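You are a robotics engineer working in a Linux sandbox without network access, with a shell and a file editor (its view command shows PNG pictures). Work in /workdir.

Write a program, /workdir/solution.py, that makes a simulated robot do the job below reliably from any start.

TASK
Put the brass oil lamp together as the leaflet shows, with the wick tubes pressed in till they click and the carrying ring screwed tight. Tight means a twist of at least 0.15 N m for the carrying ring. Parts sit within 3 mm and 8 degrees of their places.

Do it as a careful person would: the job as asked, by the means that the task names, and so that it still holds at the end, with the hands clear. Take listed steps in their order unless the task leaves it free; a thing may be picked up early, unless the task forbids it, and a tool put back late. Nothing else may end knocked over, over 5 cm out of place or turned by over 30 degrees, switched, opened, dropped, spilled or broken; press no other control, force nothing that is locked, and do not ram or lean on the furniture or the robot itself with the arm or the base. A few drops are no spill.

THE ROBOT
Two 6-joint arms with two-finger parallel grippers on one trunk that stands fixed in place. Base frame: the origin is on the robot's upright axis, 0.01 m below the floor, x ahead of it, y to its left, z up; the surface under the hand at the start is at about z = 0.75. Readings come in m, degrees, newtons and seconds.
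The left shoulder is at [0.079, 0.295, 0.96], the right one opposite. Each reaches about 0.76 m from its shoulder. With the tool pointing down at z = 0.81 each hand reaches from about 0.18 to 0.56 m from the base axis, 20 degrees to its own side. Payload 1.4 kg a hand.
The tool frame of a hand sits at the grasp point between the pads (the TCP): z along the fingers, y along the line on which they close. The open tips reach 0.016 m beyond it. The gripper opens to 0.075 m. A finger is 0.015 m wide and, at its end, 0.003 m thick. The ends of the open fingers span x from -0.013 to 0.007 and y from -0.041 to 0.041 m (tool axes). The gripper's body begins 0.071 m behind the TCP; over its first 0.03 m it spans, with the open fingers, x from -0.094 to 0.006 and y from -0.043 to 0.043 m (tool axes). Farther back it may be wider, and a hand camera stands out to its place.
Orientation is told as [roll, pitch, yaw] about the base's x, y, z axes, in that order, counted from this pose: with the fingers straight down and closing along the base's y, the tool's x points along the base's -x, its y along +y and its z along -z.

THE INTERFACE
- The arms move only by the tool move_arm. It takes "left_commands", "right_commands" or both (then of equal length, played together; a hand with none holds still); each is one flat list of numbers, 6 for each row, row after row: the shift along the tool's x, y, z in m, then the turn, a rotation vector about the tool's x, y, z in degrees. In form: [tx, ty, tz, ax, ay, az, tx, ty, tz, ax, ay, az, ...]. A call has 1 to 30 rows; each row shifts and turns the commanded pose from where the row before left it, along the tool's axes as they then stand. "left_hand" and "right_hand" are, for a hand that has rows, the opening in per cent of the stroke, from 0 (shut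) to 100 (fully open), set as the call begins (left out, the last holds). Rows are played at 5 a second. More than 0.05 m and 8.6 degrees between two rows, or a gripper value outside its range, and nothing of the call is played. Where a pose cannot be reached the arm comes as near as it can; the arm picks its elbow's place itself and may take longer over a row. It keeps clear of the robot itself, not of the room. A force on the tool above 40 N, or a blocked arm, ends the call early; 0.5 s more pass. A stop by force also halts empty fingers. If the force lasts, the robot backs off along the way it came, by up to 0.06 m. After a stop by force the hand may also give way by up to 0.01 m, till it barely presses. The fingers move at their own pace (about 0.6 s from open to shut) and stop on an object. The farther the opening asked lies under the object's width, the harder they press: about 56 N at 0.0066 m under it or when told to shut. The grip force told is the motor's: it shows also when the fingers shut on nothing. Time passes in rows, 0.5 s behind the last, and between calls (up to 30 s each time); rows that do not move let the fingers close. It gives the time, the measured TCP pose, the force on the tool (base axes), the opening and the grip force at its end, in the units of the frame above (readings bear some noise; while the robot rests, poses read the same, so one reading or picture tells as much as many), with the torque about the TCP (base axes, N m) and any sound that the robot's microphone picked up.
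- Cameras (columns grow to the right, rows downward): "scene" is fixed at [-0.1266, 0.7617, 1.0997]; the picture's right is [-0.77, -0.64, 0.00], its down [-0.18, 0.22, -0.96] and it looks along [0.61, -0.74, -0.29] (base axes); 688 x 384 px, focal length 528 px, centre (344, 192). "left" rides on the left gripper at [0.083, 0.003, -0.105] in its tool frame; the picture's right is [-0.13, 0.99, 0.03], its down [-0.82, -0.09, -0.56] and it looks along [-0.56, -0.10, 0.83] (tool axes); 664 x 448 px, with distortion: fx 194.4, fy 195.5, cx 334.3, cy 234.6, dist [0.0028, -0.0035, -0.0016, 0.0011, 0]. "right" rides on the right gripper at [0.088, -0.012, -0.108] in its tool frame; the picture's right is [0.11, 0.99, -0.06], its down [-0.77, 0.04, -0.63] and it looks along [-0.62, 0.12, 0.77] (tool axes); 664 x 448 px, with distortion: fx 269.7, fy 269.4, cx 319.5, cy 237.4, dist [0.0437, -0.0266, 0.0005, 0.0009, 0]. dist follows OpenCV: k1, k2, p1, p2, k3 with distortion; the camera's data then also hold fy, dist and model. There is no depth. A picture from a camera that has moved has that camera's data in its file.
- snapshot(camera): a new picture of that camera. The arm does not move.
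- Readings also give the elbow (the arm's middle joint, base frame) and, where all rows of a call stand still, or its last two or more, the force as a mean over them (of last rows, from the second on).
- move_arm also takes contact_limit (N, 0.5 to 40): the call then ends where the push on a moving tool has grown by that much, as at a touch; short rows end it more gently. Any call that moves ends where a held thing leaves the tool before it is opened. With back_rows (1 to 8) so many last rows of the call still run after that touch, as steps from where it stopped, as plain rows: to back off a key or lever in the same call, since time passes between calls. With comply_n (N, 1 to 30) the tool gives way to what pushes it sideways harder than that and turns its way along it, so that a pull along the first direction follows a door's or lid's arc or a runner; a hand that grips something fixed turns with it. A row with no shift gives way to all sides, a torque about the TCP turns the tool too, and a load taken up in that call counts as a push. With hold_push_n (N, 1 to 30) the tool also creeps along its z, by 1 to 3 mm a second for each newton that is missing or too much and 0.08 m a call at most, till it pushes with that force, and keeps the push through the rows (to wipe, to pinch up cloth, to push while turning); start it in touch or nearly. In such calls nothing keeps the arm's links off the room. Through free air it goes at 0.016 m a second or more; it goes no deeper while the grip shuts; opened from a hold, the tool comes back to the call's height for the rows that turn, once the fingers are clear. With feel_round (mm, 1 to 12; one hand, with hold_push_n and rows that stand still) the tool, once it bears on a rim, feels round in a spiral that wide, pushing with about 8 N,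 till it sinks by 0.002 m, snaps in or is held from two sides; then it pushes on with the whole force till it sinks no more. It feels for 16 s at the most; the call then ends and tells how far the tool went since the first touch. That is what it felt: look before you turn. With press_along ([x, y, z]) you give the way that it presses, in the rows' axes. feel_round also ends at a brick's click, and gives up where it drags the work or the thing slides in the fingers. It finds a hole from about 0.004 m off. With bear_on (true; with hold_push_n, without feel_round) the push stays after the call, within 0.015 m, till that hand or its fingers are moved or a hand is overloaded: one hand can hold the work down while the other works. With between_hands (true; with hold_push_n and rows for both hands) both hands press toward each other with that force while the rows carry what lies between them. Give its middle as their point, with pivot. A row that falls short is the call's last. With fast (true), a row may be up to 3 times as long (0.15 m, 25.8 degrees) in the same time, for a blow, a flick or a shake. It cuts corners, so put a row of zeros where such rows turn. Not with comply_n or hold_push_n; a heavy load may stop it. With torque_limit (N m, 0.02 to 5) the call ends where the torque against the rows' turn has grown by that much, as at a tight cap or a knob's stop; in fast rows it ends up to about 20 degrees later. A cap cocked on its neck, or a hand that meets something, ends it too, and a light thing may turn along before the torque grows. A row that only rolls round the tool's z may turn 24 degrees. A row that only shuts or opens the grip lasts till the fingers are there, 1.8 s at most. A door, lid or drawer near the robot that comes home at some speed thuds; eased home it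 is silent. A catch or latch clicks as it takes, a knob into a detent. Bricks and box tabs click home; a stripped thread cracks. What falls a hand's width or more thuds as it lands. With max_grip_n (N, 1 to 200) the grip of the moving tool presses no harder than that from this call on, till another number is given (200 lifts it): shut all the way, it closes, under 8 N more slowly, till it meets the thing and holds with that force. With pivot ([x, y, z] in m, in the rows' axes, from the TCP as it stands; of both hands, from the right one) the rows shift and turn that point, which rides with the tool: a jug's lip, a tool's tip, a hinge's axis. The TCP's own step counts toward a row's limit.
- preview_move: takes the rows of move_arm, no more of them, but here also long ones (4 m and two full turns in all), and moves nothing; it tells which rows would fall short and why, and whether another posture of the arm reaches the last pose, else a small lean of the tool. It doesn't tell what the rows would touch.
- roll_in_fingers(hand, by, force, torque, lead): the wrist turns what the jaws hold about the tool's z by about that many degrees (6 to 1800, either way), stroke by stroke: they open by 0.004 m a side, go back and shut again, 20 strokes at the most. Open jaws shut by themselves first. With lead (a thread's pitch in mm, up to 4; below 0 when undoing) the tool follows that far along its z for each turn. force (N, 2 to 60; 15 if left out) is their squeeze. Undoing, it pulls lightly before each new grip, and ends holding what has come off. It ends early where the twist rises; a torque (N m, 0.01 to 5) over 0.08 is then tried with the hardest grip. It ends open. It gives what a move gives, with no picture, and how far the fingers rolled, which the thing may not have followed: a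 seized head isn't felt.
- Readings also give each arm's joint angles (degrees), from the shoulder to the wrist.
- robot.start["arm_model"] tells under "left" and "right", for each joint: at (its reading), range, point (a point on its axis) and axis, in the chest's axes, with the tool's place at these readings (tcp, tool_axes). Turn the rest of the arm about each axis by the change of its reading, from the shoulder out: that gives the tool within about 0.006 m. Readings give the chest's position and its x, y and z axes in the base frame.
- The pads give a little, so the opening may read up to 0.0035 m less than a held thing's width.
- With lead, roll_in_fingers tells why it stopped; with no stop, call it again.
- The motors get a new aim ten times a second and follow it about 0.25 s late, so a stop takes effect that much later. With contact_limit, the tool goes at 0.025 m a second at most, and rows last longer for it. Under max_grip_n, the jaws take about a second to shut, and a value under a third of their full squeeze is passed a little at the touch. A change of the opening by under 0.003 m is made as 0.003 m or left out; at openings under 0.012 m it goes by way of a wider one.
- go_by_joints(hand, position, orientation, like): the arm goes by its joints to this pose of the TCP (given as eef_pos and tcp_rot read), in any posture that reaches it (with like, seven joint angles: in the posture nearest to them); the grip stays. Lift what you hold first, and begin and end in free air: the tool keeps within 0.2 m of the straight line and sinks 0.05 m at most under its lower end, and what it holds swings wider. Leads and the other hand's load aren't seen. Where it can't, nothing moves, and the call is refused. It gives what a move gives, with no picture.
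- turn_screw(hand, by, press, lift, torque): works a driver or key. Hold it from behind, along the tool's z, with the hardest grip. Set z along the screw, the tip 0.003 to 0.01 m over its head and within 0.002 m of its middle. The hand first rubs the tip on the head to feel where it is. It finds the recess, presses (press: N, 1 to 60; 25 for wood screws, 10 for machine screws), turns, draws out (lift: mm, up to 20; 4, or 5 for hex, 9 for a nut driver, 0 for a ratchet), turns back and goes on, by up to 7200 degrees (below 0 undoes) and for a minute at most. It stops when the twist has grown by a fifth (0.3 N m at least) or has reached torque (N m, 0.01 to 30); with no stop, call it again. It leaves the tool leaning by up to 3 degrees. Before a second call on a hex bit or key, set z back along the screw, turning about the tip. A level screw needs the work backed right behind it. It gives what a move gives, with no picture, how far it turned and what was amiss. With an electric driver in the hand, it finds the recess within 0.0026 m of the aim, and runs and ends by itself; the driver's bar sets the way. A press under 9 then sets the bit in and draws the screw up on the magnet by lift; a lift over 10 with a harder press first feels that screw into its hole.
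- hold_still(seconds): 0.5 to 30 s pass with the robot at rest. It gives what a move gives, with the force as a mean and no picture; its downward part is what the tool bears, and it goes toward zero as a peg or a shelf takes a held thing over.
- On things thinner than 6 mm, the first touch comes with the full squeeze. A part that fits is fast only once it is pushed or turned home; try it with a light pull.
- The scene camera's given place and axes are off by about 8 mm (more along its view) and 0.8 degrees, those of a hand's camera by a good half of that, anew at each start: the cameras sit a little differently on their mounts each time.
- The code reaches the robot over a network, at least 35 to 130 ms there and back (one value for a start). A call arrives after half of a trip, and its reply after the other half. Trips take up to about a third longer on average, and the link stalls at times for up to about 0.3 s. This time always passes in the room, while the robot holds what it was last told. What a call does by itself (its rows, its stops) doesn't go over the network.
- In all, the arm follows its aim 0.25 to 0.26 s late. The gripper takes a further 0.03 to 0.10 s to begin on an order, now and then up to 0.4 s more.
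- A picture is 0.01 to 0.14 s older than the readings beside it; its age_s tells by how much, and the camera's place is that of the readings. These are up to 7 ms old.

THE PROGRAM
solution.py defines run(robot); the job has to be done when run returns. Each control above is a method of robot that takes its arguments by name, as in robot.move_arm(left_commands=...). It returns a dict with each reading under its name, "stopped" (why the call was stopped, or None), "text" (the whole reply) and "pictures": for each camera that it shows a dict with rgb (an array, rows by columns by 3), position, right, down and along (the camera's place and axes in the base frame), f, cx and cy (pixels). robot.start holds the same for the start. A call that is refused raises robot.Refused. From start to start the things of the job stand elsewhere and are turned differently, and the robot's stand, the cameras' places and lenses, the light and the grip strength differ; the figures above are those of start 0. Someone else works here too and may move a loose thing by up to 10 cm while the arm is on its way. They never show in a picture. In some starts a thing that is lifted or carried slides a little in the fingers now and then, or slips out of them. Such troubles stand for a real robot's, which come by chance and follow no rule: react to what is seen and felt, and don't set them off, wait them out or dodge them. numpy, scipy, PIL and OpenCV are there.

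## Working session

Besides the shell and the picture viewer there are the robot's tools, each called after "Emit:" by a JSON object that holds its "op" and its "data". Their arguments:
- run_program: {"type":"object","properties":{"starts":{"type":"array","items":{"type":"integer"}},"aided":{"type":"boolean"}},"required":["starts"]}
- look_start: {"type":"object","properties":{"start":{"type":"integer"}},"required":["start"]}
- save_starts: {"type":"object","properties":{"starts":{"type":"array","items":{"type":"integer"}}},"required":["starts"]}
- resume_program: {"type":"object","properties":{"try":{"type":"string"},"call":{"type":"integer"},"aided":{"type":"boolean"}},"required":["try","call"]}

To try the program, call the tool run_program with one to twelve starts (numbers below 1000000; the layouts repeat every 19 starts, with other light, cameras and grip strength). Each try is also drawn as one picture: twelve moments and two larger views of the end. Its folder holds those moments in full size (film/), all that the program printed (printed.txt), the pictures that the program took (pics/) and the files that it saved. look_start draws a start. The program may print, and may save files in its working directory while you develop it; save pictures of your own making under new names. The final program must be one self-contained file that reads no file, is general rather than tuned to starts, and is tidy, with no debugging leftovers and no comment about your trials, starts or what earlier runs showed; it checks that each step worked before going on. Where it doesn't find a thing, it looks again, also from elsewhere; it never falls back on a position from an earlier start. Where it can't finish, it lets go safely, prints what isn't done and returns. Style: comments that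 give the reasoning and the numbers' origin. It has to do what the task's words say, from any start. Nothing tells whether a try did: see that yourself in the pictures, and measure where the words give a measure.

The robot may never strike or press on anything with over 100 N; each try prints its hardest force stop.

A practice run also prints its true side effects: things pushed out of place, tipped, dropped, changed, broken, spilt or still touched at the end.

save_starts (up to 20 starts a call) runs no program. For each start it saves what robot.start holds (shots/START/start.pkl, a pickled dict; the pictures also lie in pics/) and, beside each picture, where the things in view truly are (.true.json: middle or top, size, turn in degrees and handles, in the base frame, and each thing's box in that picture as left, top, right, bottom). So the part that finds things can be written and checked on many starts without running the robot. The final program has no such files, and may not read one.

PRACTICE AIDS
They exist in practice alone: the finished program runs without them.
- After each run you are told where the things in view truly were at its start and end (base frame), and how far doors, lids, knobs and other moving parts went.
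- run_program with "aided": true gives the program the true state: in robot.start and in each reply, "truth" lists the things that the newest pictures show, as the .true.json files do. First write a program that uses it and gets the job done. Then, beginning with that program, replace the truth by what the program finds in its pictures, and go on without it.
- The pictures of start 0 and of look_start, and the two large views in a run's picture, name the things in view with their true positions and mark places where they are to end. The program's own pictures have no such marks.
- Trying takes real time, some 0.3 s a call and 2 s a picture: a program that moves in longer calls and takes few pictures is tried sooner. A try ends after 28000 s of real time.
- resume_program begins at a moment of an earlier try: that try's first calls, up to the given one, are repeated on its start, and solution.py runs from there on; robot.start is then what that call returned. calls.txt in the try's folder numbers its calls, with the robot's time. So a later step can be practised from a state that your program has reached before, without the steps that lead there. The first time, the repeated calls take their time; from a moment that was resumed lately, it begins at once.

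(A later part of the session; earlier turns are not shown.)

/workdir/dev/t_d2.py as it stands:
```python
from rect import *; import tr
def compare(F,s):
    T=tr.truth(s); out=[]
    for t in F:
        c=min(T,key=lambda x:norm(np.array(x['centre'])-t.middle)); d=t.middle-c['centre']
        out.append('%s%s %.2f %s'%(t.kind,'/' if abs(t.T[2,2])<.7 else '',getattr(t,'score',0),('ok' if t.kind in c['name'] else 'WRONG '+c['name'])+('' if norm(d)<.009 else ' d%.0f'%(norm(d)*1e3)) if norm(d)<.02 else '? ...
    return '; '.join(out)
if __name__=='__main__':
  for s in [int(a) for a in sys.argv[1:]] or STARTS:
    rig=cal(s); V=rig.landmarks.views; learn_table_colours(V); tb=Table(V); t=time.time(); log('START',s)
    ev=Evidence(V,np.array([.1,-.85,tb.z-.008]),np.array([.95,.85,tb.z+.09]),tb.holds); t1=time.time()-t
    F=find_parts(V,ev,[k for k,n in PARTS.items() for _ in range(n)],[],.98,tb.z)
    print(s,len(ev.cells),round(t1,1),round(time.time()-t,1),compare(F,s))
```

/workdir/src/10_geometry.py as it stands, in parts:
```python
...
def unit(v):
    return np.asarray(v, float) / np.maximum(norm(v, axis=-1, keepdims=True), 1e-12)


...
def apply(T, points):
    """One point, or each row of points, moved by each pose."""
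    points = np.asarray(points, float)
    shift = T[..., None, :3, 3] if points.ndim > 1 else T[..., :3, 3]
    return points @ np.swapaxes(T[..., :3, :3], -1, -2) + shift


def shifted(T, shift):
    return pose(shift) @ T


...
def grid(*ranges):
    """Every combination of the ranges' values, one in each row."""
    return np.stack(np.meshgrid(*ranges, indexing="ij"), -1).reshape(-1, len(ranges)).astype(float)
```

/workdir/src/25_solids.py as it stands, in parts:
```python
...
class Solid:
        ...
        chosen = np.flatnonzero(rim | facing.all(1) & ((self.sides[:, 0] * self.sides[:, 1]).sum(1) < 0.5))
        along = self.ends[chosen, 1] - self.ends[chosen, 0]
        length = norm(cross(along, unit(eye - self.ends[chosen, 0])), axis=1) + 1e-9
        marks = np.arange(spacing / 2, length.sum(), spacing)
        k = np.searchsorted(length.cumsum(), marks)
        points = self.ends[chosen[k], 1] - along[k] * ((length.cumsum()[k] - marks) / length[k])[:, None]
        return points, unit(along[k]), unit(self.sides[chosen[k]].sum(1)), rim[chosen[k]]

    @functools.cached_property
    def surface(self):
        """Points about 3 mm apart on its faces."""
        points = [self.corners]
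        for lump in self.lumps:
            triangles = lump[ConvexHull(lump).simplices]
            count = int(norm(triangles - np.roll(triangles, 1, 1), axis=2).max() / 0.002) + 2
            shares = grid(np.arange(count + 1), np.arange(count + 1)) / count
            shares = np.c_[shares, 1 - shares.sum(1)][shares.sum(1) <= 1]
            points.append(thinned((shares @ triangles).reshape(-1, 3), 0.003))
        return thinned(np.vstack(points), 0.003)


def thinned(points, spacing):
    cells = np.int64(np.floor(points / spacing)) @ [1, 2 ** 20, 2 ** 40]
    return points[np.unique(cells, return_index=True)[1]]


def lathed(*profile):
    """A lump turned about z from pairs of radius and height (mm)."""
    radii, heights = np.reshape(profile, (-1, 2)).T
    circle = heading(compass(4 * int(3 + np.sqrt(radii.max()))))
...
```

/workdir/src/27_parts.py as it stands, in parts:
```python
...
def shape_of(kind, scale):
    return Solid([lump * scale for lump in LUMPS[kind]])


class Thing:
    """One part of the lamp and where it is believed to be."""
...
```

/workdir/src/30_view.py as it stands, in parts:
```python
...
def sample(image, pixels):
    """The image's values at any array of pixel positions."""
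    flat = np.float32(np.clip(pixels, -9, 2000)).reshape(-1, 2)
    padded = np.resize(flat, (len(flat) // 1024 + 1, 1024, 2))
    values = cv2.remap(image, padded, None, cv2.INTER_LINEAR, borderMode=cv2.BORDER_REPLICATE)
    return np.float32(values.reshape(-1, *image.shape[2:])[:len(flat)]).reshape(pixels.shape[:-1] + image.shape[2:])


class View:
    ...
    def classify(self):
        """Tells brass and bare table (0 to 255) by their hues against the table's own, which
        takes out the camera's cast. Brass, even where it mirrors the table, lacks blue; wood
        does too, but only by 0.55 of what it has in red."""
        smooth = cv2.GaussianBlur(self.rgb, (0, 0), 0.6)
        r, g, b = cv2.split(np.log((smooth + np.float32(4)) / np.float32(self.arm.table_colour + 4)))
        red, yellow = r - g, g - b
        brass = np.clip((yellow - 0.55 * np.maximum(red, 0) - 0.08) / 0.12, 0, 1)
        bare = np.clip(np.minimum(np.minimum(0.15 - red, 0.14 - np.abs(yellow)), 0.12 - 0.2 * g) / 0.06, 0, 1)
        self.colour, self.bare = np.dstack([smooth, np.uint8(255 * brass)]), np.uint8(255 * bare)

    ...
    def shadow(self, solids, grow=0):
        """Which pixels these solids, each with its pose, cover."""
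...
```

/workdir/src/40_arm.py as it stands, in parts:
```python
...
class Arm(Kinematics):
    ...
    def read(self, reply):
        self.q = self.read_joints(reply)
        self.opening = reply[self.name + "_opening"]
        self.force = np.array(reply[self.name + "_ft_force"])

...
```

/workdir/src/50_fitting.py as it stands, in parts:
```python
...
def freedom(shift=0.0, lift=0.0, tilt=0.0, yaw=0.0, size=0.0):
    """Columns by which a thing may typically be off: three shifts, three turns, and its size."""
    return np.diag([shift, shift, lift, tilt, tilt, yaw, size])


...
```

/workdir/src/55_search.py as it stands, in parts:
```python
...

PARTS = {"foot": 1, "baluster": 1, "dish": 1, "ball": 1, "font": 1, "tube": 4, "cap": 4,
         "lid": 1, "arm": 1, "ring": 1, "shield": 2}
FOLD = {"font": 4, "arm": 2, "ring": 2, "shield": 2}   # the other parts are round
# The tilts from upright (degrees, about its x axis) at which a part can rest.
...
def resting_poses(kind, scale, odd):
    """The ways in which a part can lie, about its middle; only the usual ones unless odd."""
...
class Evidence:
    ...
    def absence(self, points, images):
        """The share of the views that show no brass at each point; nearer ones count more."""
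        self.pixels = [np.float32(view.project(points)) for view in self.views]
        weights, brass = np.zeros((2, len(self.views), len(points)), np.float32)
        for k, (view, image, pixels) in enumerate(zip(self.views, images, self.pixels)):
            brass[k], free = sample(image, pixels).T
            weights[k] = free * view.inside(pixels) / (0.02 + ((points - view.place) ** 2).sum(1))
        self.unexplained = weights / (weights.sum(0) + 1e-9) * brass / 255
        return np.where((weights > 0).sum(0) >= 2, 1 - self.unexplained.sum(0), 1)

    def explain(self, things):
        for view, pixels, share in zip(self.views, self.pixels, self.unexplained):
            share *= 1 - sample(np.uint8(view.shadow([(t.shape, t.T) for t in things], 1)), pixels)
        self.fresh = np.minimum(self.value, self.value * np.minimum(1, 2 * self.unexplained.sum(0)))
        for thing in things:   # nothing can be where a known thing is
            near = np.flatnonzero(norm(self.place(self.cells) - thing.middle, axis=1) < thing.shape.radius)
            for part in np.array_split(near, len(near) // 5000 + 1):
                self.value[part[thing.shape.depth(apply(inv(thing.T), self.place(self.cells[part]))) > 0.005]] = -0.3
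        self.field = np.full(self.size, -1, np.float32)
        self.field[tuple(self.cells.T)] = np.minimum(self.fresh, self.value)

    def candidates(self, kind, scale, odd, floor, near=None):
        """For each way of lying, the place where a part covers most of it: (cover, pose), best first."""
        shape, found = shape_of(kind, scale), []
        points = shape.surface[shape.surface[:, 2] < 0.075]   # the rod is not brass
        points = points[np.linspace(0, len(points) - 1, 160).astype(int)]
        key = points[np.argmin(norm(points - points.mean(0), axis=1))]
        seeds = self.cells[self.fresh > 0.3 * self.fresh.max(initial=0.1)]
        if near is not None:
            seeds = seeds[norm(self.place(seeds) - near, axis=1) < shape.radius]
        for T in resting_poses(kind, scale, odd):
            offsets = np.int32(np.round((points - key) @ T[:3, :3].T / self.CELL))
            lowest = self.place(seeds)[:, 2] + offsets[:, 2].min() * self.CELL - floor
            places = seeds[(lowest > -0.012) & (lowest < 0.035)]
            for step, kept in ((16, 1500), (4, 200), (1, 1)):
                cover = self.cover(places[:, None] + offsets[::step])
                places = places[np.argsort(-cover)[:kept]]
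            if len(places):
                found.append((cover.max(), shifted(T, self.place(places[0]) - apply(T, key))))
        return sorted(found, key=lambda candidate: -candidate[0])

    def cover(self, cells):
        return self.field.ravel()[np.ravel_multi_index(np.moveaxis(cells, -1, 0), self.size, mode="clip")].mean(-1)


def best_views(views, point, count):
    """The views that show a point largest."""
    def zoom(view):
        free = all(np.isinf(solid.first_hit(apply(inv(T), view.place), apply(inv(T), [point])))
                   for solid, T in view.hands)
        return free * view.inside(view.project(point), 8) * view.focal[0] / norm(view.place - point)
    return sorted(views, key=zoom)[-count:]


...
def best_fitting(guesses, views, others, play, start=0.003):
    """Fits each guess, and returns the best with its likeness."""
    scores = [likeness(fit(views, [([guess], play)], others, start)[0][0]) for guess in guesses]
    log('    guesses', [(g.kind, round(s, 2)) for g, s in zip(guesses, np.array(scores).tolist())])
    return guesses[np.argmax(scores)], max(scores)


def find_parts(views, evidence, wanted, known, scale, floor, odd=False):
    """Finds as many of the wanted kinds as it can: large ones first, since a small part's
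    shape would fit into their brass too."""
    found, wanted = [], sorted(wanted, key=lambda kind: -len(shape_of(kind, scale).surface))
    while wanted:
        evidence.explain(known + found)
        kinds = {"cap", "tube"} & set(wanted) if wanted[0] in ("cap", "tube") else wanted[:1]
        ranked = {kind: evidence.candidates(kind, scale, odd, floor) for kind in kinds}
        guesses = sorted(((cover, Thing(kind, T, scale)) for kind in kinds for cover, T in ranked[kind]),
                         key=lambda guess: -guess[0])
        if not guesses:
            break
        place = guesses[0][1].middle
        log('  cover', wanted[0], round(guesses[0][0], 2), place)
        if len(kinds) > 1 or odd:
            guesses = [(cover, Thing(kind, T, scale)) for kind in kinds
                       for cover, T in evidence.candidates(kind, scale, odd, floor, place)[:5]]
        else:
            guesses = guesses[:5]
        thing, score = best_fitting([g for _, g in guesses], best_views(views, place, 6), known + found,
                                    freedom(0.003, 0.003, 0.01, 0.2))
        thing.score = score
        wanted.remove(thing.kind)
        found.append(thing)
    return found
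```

View /workdir/tmp/a.png

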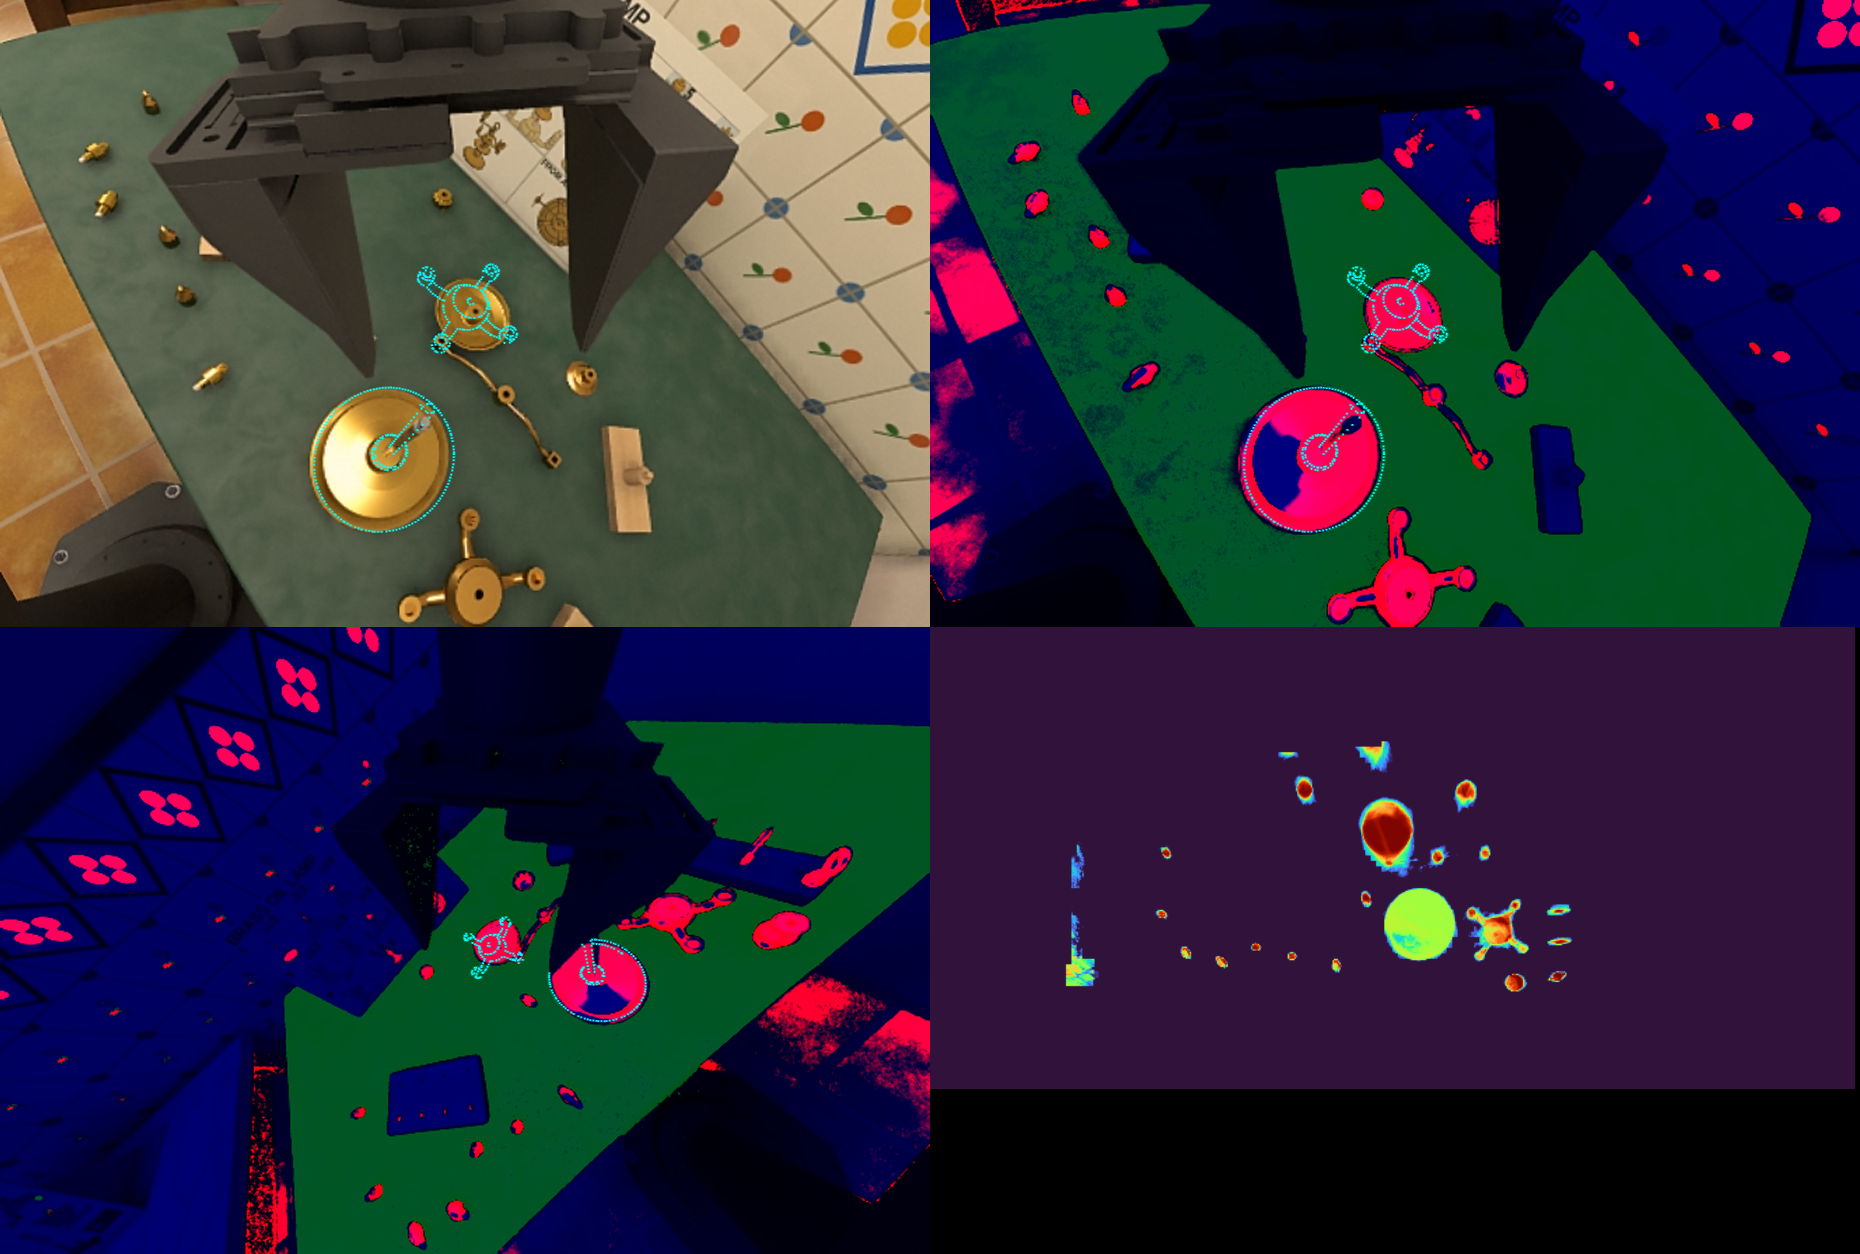

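```bash
cd /workdir && python - <<'E'
p='/workdir/src/30_view.py'; s=open(p).read()
s=s.replace("""        self.colour, self.bare =""","""        # A white gleam is brass too if brass surrounds it.
        count, gleams = cv2.connectedComponents(np.uint8((g > 0.6) & (brass < 0.9)))
        around = cv2.dilate(np.uint16(gleams), np.ones((3, 3), np.uint8))[gleams == 0]
        share = np.bincount(around, brass[gleams == 0], count) / (np.bincount(around, minlength=count) + 1)
        brass[(share > 0.45)[gleams] & (gleams > 0)] = 1
        self.colour, self.bare =""")
open(p,'w').write(s)
p='/workdir/src/25_solids.py'; s=open(p).read()
a=s.index("    @functools.cached_property"); b=s.index("def thinned")
s=s[:a]+'''    @functools.cached_property
    def surface(self):
        return thinned(np.vstack([face_points(lump) for lump in self.lumps]), 0.003)

    @functools.cached_property
    def core(self):
        """Points that lie 1.5 mm under its faces."""
        points = [face_points(lump) for lump in self.lumps]
        return np.vstack([p - 1.5 * MM * unit(p - p.mean(0)) for p in points])


def face_points(lump):
    """Points about 3 mm apart on a lump's faces."""
    triangles = lump[ConvexHull(lump).simplices]
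    count = int(norm(triangles - np.roll(triangles, 1, 1), axis=2).max() / 0.002) + 2
    shares = grid(np.arange(count + 1), np.arange(count + 1)) / count
    shares = np.c_[shares, 1 - shares.sum(1)][shares.sum(1) <= 1]
    return thinned(np.vstack([lump, (shares @ triangles).reshape(-1, 3)]), 0.003)


'''+s[b:]
open(p,'w').write(s)
p='/workdir/src/55_search.py'; s=open(p).read()
a=s.index("    def explain"); b=s.index("def best_views")
s=s[:a]+'''    def explain(self, things):
        """Leaves out the brass that these things account for."""
        left = sum(share * (1 - sample(np.uint8(view.shadow([(t.shape, t.T) for t in things], 1)), pixels))
                   for view, pixels, share in zip(self.views, self.pixels, self.shares))
        self.fresh = np.minimum(self.value, 3 * left - 0.3)
        self.field = np.full(self.size, -1, np.float32)
        self.field[tuple(self.cells.T)] = self.fresh

    def candidates(self, kind, scale, odd, floor, near=None):
        """For each way of lying, the place where a part covers most of it: (cover, thing), best first."""
        shape, found = shape_of(kind, scale), []
        points = shape.core[shape.core[:, 2] < BRASS_UP_TO.get(kind, 1)]
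        points = points[np.linspace(0, len(points) - 1, 160).astype(int)]
        key = points[np.argmin(norm(points - points.mean(0), axis=1))]
        seeds = self.cells[self.fresh > 0]
        if near is not None:
            seeds = seeds[norm(self.place(seeds) - near, axis=1) < shape.radius]
        for T in resting_poses(kind, scale, odd):
            offsets = np.int32(np.round((points - key) @ T[:3, :3].T / self.CELL))
            lowest = self.place(seeds)[:, 2] + ((shape.corners - key) @ T[2, :3]).min() - floor
            places = seeds[(lowest > -0.004) & (lowest < (0.03 if odd or kind in PERCHED else 0.004))]
            for step, kept in ((16, 1500), (4, 200), (1, 1)):
                cover = self.cover(places[:, None] + offsets[::step])
                places = places[np.argsort(-cover)[:kept]]
            if len(places):
                found.append((cover.max(), Thing(kind, shifted(T, self.place(places[0]) - apply(T, key)), scale)))
        return sorted(found, key=lambda candidate: -candidate[0])

    def cover(self, cells):
        return self.field.ravel()[np.ravel_multi_index(np.moveaxis(cells, -1, 0), self.size, mode="clip")].mean(-1)


'''+s[b:]
s=s.replace("self.unexplained","self.shares")
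s=s.replace('''PARTS = {"foot": 1, "baluster": 1, "dish": 1, "ball": 1, "font": 1, "tube": 4, "cap": 4,
         "lid": 1, "arm": 1, "ring": 1, "shield": 2}
''','''# Large parts are looked for first, since a small part's shape would fit into their brass too.
PARTS = ["foot", "dish", "font", "arm", "shield", "shield", "baluster", "lid", "ring", "ball"] + ["cap", "tube"] * 4
PERCHED = ("shield", "ring", "cap", "tube")   # these may be on a holder or in the dish
BRASS_UP_TO = {"foot": 0.027, "tube": 0.027}  # above are the steel rod and the wick
''')
a=s.index("def find_parts")
s=s[:a]+'''def find_parts(views, evidence, wanted, known, scale, floor, odd=False):
    """Finds as many of the wanted kinds as it can."""
    found, wanted = [], sorted(wanted, key=PARTS.index)
    while wanted:
        evidence.explain(known + found)
        kinds = sorted({"cap", "tube"} & set(wanted)) if wanted[0] in ("cap", "tube") else wanted[:1]
        guesses = [guess for kind in kinds for guess in evidence.candidates(kind, scale, odd, floor)[:5]]
        if not guesses:
            break
        cover, best = max(guesses, key=lambda guess: guess[0])
        place = best.middle
        log('  cover', wanted[0], round(cover, 2), place)
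        if len(kinds) > 1 or odd:
            guesses = [guess for kind in kinds for guess in evidence.candidates(kind, scale, odd, floor, place)[:6]]
        thing, score = best_fitting([g for _, g in guesses], best_views(views, place, 6), known + found,
                                    freedom(0.003, 0.003, 0.01, 0.2, 0.03 * (wanted[0] == "foot")), 0.005)
        if thing.kind == "foot":
            fit(best_views(views, place, 14), [([thing], freedom(0.003, 0.003, 0.01, 0, 0.03))])
            scale = thing.scale
        thing.score = score
        wanted.remove(thing.kind)
        found.append(thing)
    return found
'''
open(p,'w').write(s)
E
cd dev; sed -i 's/compare(F,s))$/F[0].scale,compare(F,s))/' t_d2.py; rm -f log.txt; python t_d2.py 0 14 2 10 11 & python t_d2.py 3 5 15 16 17 18; wait
```

```text
Traceback (most recent call last):
  File "/workdir/dev/t_d2.py", line 12, in <module>
    F=find_parts(V,ev,[k for k,n in PARTS.items() for _ in range(n)],[],.98,tb.z)
                                    ^^^^^^^^^^^
AttributeError: 'list' object has no attribute 'items'
Traceback (most recent call last):
  File "/workdir/dev/t_d2.py", line 12, in <module>
    F=find_parts(V,ev,[k for k,n in PARTS.items() for _ in range(n)],[],.98,tb.z)
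                                    ^^^^^^^^^^^
AttributeError: 'list' object has no attribute 'items'
```

```bash
cd /workdir && ls && ls src dev && wc -l src/*.py
```

```text
dev
pics
runs
shots
solution.py
src
start0
tmp
dev:
__pycache__
ba.py
base.py
design.py
harness.py
kin0.py
ld.py
leaf.py
log.txt
mod.py
rect.py
reg.py
s_survey.py
sfm.py
sheet.py
t_c1.py
t_cal.py
t_cal10.py
t_cal2.py
t_cal3.py
t_cal4.py
t_cal5.py
t_cal6.py
t_cal7.py
t_cal8.py
t_cal9.py
t_d1.py
t_d2.py
t_f1.py
t_f2.py
t_fric.py
t_fric2.py
t_s1.py
t_tap.py
tr.py

src:
10_geometry.py
20_kinematics.py
25_solids.py
27_parts.py
30_view.py
35_calibration.py
40_arm.py
45_space.py
50_fitting.py
53_table.py
55_search.py
  108 src/10_geometry.py
  150 src/20_kinematics.py
  114 src/25_solids.py
   70 src/27_parts.py
  116 src/30_view.py
  203 src/35_calibration.py
  166 src/40_arm.py
   74 src/45_space.py
  106 src/50_fitting.py
   82 src/53_table.py
  135 src/55_search.py
 1324 total
```

```bash
cd /workdir && cat src/10_geometry.py src/20_kinematics.py src/25_solids.py
```

```text
import copy
import functools
import itertools

import cv2
import numpy as np
from scipy import ndimage, sparse
from scipy.spatial import ConvexHull, cKDTree
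from scipy.spatial.transform import Rotation

rad, deg, norm = np.radians, np.degrees, np.linalg.norm
X, Y, Z = np.eye(3)
MM = 0.001


class Failed(Exception):
    """A step did not work; the text says why."""


# ---------------------------------------------------------------- geometry
# A pose is a 4 by 4 matrix. Most helpers also take whole arrays of them.

def unit(v):
    return np.asarray(v, float) / np.maximum(norm(v, axis=-1, keepdims=True), 1e-12)


def cross(a, b):
    """np.cross without its overhead, for the inner loops."""
    return a[..., [1, 2, 0]] * b[..., [2, 0, 1]] - a[..., [2, 0, 1]] * b[..., [1, 2, 0]]


def spin(axis, angle):
    """The turn by an angle about a unit axis, as a pose."""
    K = np.zeros(np.shape(axis)[:-1] + (4, 4))
    K[..., :3, :3] = cross(np.eye(3), np.asarray(axis)[..., None, :])
    angle = np.asarray(angle)[..., None, None]
    return np.eye(4) + np.sin(angle) * K + (1 - np.cos(angle)) * (K @ K)


def rot(vector):
    return spin(unit(vector), norm(vector, axis=-1))[..., :3, :3]


def rotvec(R):
    return Rotation.from_matrix(R).as_rotvec()


def pose(p=(0, 0, 0), R=np.eye(3)):
    T = np.zeros(np.broadcast_shapes(np.shape(p)[:-1], np.shape(R)[:-2]) + (4, 4))
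    T[..., :3, :3], T[..., :3, 3], T[..., 3, 3] = R, p, 1
    return T


def inv(T):
    R = np.swapaxes(T[..., :3, :3], -1, -2)
    return pose(-(R @ T[..., :3, 3:])[..., 0], R)


def apply(T, points):
    """One point, or each row of points, moved by each pose."""
    points = np.asarray(points, float)
    shift = T[..., None, :3, 3] if points.ndim > 1 else T[..., :3, 3]
    return points @ np.swapaxes(T[..., :3, :3], -1, -2) + shift


def shifted(T, shift):
    return pose(shift) @ T


def nudged(T, step):
    """T after a shift step[:3] and a turn step[3:] about its own origin."""
    return pose(T[..., :3, 3] + step[..., :3], rot(step[..., 3:]) @ T[..., :3, :3])


def step_between(A, B):
    """The step with which nudged() takes A to B."""
    return np.r_[B[:3, 3] - A[:3, 3], rotvec(B[:3, :3] @ A[:3, :3].T)]


def turned(T, vector, about):
    return pose(about, rot(vector)) @ pose(-np.asarray(about)) @ T


def swing(a, b):
    """The shortest turn, as a vector, that takes direction a to direction b."""
    axis = np.cross(a, b)
    return unit(axis + 1e-9 * np.cross(a, X + 0.3 * Y)) * np.arctan2(norm(axis), np.dot(a, b))


def heading(angle):
    return np.stack([np.cos(angle), np.sin(angle), 0 * np.asarray(angle)], -1)


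def azimuth(v):
    return np.arctan2(v[..., 1], v[..., 0])


def wrap(angle, period=2 * np.pi):
    return (angle + period / 2) % period - period / 2


def compass(count):
    return np.arange(count) * 2 * np.pi / count


def grid(*ranges):
    """Every combination of the ranges' values, one in each row."""
    return np.stack(np.meshgrid(*ranges, indexing="ij"), -1).reshape(-1, len(ranges)).astype(float)
# -------------------------------------------------------------- kinematics

DOWN = np.diag([-1.0, 1.0, -1.0])   # the tool's axes at orientation [0, 0, 0]
MOVING = [0, 1, 3, 4, 5, 6]         # the third of the seven joints is locked
STROKE = 0.075
PARK = rad([-38, -5, 97, 78, 90, 0])   # high and to the arm's own side
JOINT_COST = np.array([1, 1, 0.8, 0.5, 0.5, 0.4])

# How the true arm differs from its readings: (usual value, spread) in rad, m
# and N m. The calibration finds this robot's own values.
ERRORS = {
    "zero": ([0] * 6, [.005, .006, .006, .06, .05, .06]),                   # each joint's
    "mount": ([0] * 6, [.004] * 3 + [.006] * 3),                            # the camera's
    "flex": ([0, .0007, .0003, .0053, .0125, 0], [0, .0002, .0005, .001, .002, 0]),
    "play": ([.0028, .001, .0005, .0008, .0015, .0012], [.0003] + [.0002] * 5),
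    "flop": ([0, .002, 0, .0018, .0007, 0], [0, 0, 0, .0003, .0003, 0]),    # play taken up by weight
    "base": ([0] * 6, [.01] * 3 + [.012] * 3),                              # the whole arm's
}
ERROR_MEAN, ERROR_SPREAD = (np.array([e[k] for e in ERRORS.values()], float) for k in (0, 1))


def hand_pose(place, toward, lean, roll=0.0):
    """Fingers leaning from straight down toward an azimuth, the camera behind and below."""
    return pose(place) @ spin(Z, toward) @ spin(-Y, lean) @ pose(R=DOWN) @ spin(Z, roll)


class Kinematics:
    """One arm's geometry, as read and as it truly is. Lengths are those of its arm_model."""

    UPPER, FORE, CRANK, WRIST, TOOL, ASIDE = 0.264, 0.245, 0.06, 0.074, 0.1663, 0.044
    FLANGE = np.array([[0, 0, 1.0], [0, 1, 0], [-1, 0, 0]])

    def __init__(self, name, start):
        model = start["arm_model"][name]
        self.name = name
        self.sign = np.sign(model["axis"][0][2])
        self.root = np.r_[model["point"][0][:2], 0] + np.round(start["chest position"], 3)
        self.low, self.high = rad(model["range"])[MOVING].T
        self.errors = ERROR_MEAN.copy()
        self.level = np.eye(4)   # from the calibration's frame to one whose z is square to the table
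        self.mount = inv(self.read_pose(start)) @ picture_pose(start["pictures"][name])

    def read_pose(self, reply):
        R = Rotation.from_euler("xyz", reply[self.name + "_tcp_rot"], degrees=True).as_matrix()
        return pose(reply[self.name + "_eef_pos"], R @ DOWN)

    def read_joints(self, reply):
        """The joint readings (told to 0.1 degrees) sharpened by the tool's (to 0.1 mm)."""
        q = rad(reply[self.name + "_joint angles"])[MOVING]
        weight = 1 / np.repeat([1e-4, 7e-4], 3) ** 2
        J = self.jacobian(q)
        miss = step_between(self.forward(q), self.read_pose(reply))
        return q + np.linalg.solve(J.T * weight @ J + np.eye(6) / 5.5e-4 ** 2, J.T @ (weight * miss))

    def chain(self, q):
        """A point on each joint's axis, these axes, and the tool's pose."""
        s = self.sign
        local = np.array([s * Z, Y, Y, Y, -s * Z, s * X])
        links = spin(local, q - np.array([0, 0, 1, 0, 1, 0]) * np.pi / 2)
        links[..., :3, 3] = [self.root, 0.02 * X, self.UPPER * Z, (self.FORE, 0, self.CRANK), self.WRIST * X, 0 * X]
        for k in range(1, 6):
            links[..., k, :, :] = links[..., k - 1, :, :] @ links[..., k, :, :]
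        tool = links[..., 5, :, :] @ pose((self.TOOL, 0, -self.ASIDE), self.FLANGE)
        return links[..., :3, 3], (links[..., :3, :3] @ local[..., None])[..., 0], tool

    def forward(self, q):
        return self.chain(q)[2]

    def jacobian(self, q, point=(0, 0, 0)):
        """How a point of the tool shifts, and the tool turns, with each joint."""
        points, axes, T = self.chain(q)
        return np.swapaxes(np.concatenate([cross(axes, apply(T, [point]) - points), axes], -1), -1, -2)

    def inverse(self, T):
        """Joint angles (elbow up) of a faultless arm for a pose; NaN beyond its length."""
        s = self.sign
        wrist = apply(T, (-self.ASIDE, 0, -self.TOOL)) - self.root
        turn = azimuth(wrist)
        T = spin(Z, -turn) @ T
        dip, side = np.arctan2(-T[..., 2, 2], T[..., 0, 2]), np.arcsin(np.clip(T[..., 1, 2], -1, 1))
        out = norm(wrist[..., :2], axis=-1) - 0.02 - self.WRIST * np.cos(dip)
        up = wrist[..., 2] + self.WRIST * np.sin(dip)
        fore = np.hypot(self.FORE, self.CRANK)
        c = (out ** 2 + up ** 2 - self.UPPER ** 2 - fore ** 2) / (2 * self.UPPER * fore)
        bend = np.arccos(np.where(np.abs(c) <= 1, c, np.nan))
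        q2 = np.arctan2(out, up) - np.arctan2(fore * np.sin(bend), self.UPPER + fore * c)
        q3 = bend + np.arctan2(self.CRANK, self.FORE)
        roll = spin(Z, -side) @ spin(Y, -dip) @ T
        return np.stack([s * turn, q2, q3, dip - q2 - q3 + np.pi / 2, np.pi / 2 - s * side,
                         s * np.arctan2(roll[..., 2, 1], roll[..., 1, 1])], -1)

    def gravity(self, q):
        """The joints' torques from the links' weights (kg, typical of an arm of this size)."""
        points, axes, T = self.chain(q)
        masses = np.array([1.47, 0.98, 0.47, 0.4, 0.6])
        ends = np.concatenate([points[..., 2:5, :], points[..., 4:, :] + 0.1 * T[..., None, :3, 2]], -2)
        centres = points[..., 1:, :] + np.c_[[.5, .5, .8, .35, .75]] * (ends - points[..., 1:, :])
        levers = cross(axes[..., None, :], centres[..., None, :, :] - points[..., None, :])[..., 2]
        return -9.81 * np.triu(levers, -1) @ masses

    def by_base(self, q):
        """How the whole arm's error shows in the joints: to first order, and 0.14 rad at most."""
        J = self.jacobian(q)
        motion = np.zeros(J.shape) + np.eye(6)
        motion[..., :3, 3:] = cross(self.forward(q)[..., None, :3, 3] - (0.4, 0, 0.9), np.eye(3))
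        Jt = np.swapaxes(J, -1, -2)
        effect = np.linalg.solve(Jt @ J + 1e-6 * np.eye(6), Jt @ motion)
        return effect / np.maximum(1, np.abs(effect @ self.errors[5]).max(-1) / 0.14)[..., None, None]

    def offsets(self, q, slack=0.0):
        """True joint angles less the readings q. slack (-1 to 1) is each gear's place in its play."""
        zero, _, flex, play, flop, base = self.errors
        torque = self.gravity(q)
        return zero + flex * torque + flop * np.tanh(torque / 0.02) - play * slack + self.by_base(q) @ base

    def true_pose(self, q, slack=0.0):
        return self.level @ self.forward(q + self.offsets(q, slack))

    def camera_mount(self):
        return nudged(self.mount, self.errors[1])

    def camera_model(self, q, slack, extra=0.0):
        """The camera's true pose, and its derivatives by the errors and by extra joint offsets."""
        true, mount, torque = q + self.offsets(q, slack) + extra, self.camera_mount(), self.gravity(q)
        tool, J = self.level @ self.forward(true), self.jacobian(true, mount[:3, 3])
        by_errors = np.hstack([J, np.kron(np.eye(2), tool[:3, :3]), J * torque, -J * slack,
                               J * np.tanh(torque / 0.02), J @ self.by_base(q)])
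        return tool @ mount, by_errors, J

    def joints_for(self, T, rounds=6):
        """The readings at which the tool is truly at T; NaN beyond the arm's length."""
        q = true = self.inverse(inv(self.level) @ T)
        for _ in range(rounds):
            q = true - self.offsets(np.nan_to_num(q, nan=1.0))
        return q

    def leeway(self, q):
        """How far the joints are from their ends. The elbow's end is taken well short of
        straight (14 degrees), where the arm would lose its way."""
        spare = np.minimum(q - np.maximum(self.low, [-9, -9, rad(26), -9, -9, -9]), self.high - q)
        return np.nan_to_num(spare.min(-1), nan=-1.0)

    def balls(self, q, hand):
        """Centres and radii of the hand's balls, and of some more that fill the links."""
        points, axes, T = self.chain(q + self.offsets(q))
        shares = np.linspace(0, 1, 7)[:, None]
        elbow, fore, wrist = (points[..., k:k + 1, :] for k in (2, 3, 4))
        links = [elbow + shares * (fore - elbow), wrist - 0.055 * self.sign * axes[..., 4:5, :]]
        centres = np.concatenate([apply(T, hand[:, :3])] + links, -2)
        return apply(self.level, centres), np.r_[hand[:, 3], np.full(8, 0.045)]
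# ------------------------------------------------------------------ solids

class Solid:
    """A body made of convex lumps, each given by its corners."""

    def __init__(self, lumps):
        self.lumps = [np.asarray(lump, float) for lump in lumps]
        ends, sides, planes = [], [], []
        for lump in self.lumps:
            hull = ConvexHull(lump)
            face, corner = np.nonzero(hull.neighbors > np.arange(hull.nsimplex)[:, None])
            normals = hull.equations[np.c_[face, hull.neighbors[face, corner]], :3]
            bent = (normals[:, 0] * normals[:, 1]).sum(1) < 1 - 1e-7
            ends.append(lump[hull.simplices[face[:, None], (corner[:, None] + [1, 2]) % 3]][bent])
            sides.append(normals[bent])
            planes.append(np.unique(hull.equations.round(7), axis=0))
        self.ends, self.sides, self.planes = (np.concatenate(a) for a in (ends, sides, planes))
        self.first = np.cumsum([0] + [len(p) for p in planes[:-1]])
        self.corners = np.vstack(self.lumps)
        self.middle = (self.corners.min(0) + self.corners.max(0)) / 2
        self.radius = norm(self.corners - self.middle, axis=1).max()

    def depth(self, points):
        """How deep points lie in the solid; below zero outside."""
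        return -np.maximum.reduceat(points @ self.planes[:, :3].T + self.planes[:, 3], self.first, -1).min(-1)

    def first_hit(self, eye, points, skin=0.0):
        """Where rays from the eye (0) through points (1) enter the solid; inf if they pass it.
        The solid counts as thicker by skin."""
        hit = np.full(len(points), np.inf)
        near = norm(cross(unit(points - eye), self.middle - eye), axis=1) < self.radius + abs(skin)
        slope = np.float32((points[near] - eye) @ self.planes[:, :3].T + 1e-12)
        at = np.float32(skin - self.planes[:, :3] @ eye - self.planes[:, 3]) / slope
        enter = np.maximum.reduceat(np.where(slope < 0, at, 0), self.first, 1)
        leave = np.minimum.reduceat(np.where(slope > 0, at, np.inf), self.first, 1)
        hit[near] = np.where(enter < leave, enter, np.inf).min(1)
        return hit

    def edges(self, eye, spacing):
        """Points on the rims and sharp creases that face the eye, hidden or not: their places,
        the edges' directions, the outward directions, and which of them are on rims."""
        facing = np.einsum("nka,na->nk", self.sides, eye - self.ends[:, 0]) > 0
        rim = facing[:, 0] != facing[:, 1]
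        chosen = np.flatnonzero(rim | facing.all(1) & ((self.sides[:, 0] * self.sides[:, 1]).sum(1) < 0.5))
        along = self.ends[chosen, 1] - self.ends[chosen, 0]
        length = norm(cross(along, unit(eye - self.ends[chosen, 0])), axis=1) + 1e-9
        marks = np.arange(spacing / 2, length.sum(), spacing)
        k = np.searchsorted(length.cumsum(), marks)
        points = self.ends[chosen[k], 1] - along[k] * ((length.cumsum()[k] - marks) / length[k])[:, None]
        return points, unit(along[k]), unit(self.sides[chosen[k]].sum(1)), rim[chosen[k]]

    def surface(self):
        return thinned(np.vstack([face_points(lump) for lump in self.lumps]), 0.003)

    def core(self):
        """Points that lie 1.5 mm under its faces."""
        points = [face_points(lump) for lump in self.lumps]
        return np.vstack([p - 1.5 * MM * unit(p - p.mean(0)) for p in points])


def face_points(lump):
    """Points about 3 mm apart on a lump's faces."""
    triangles = lump[ConvexHull(lump).simplices]
    count = int(norm(triangles - np.roll(triangles, 1, 1), axis=2).max() / 0.002) + 2
    shares = grid(np.arange(count + 1), np.arange(count + 1)) / count
    shares = np.c_[shares, 1 - shares.sum(1)][shares.sum(1) <= 1]
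    return thinned(np.vstack([lump, (shares @ triangles).reshape(-1, 3)]), 0.003)


def thinned(points, spacing):
    cells = np.int64(np.floor(points / spacing)) @ [1, 2 ** 20, 2 ** 40]
    return points[np.unique(cells, return_index=True)[1]]


def lathed(*profile):
    """A lump turned about z from pairs of radius and height (mm)."""
    radii, heights = np.reshape(profile, (-1, 2)).T
    circle = heading(compass(4 * int(3 + np.sqrt(radii.max()))))
    return (radii[:, None, None] * circle + heights[:, None, None] * Z).reshape(-1, 3) * MM


def block(xs, ys, zs):
    return grid(xs, ys, zs) * MM


# The gripper in tool axes (mm), measured in the other hand's pictures. A finger is a wedge:
# at each z it spans from its slanted back edge to x = 6, and has this thickness.
FINGER_Z, FINGER_BACK, FINGER_THICK = np.array(
    [(-66, -94, 25), (-53, -94, 24), (-33, -57, 15.5), (-10, -29, 6.5), (16, -5, 3)], float).T
FINGER = Solid([np.vstack([block((FINGER_BACK[i], 6), (0, FINGER_THICK[i]), [FINGER_Z[i]]) for i in (k, k + 1)])
                for k in range(4)])
FINGERS = FINGER, Solid([lump * (1, -1, 1) for lump in FINGER.lumps])
PALM = Solid([block((-94, 6), (-43, 43), (-65, -87)), lathed(29, -87, 29, -200) - 0.044 * X])
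CAMERA = Solid([block((-20, 88), (-5, 5), (-118, -128)), block((74, 102), (-12, 12), (-107, -135))])


def hand_solids(tool, opening):
    return [(FINGERS[0], tool @ pose(Y * opening / 2)), (FINGERS[1], tool @ pose(-Y * opening / 2)), (PALM, tool)]


def hand_balls(opening):
    """Balls (x, y, z, radius) that fill the hand, for keeping it clear of things."""
    finger = []
    for z in (14.5, 11, 7, 3, -2, -8, -14, -22, -32, -44, -56):
        r = np.interp(z, FINGER_Z, FINGER_THICK) / 2
        back = np.interp(z, FINGER_Z, FINGER_BACK) + r
        finger += [(x, 500 * opening + r, z, r) for x in np.linspace(back, 6 - r, int(-back / (2 + r)) + 2)]
    finger = np.array(finger)
    return MM * np.vstack([finger, finger * (1, -1, 1, 1),
                           grid(np.linspace(-85, -3, 5), np.linspace(-34, 34, 5), [-77], [12]),
                           grid([-44], [0], [-110, -140, -175], [32]),
                           grid(np.arange(-5, 70, 10), [0], [-123], [7]), [(88, 0, -121, 17), (-85, 0, -98, 18)]])
```

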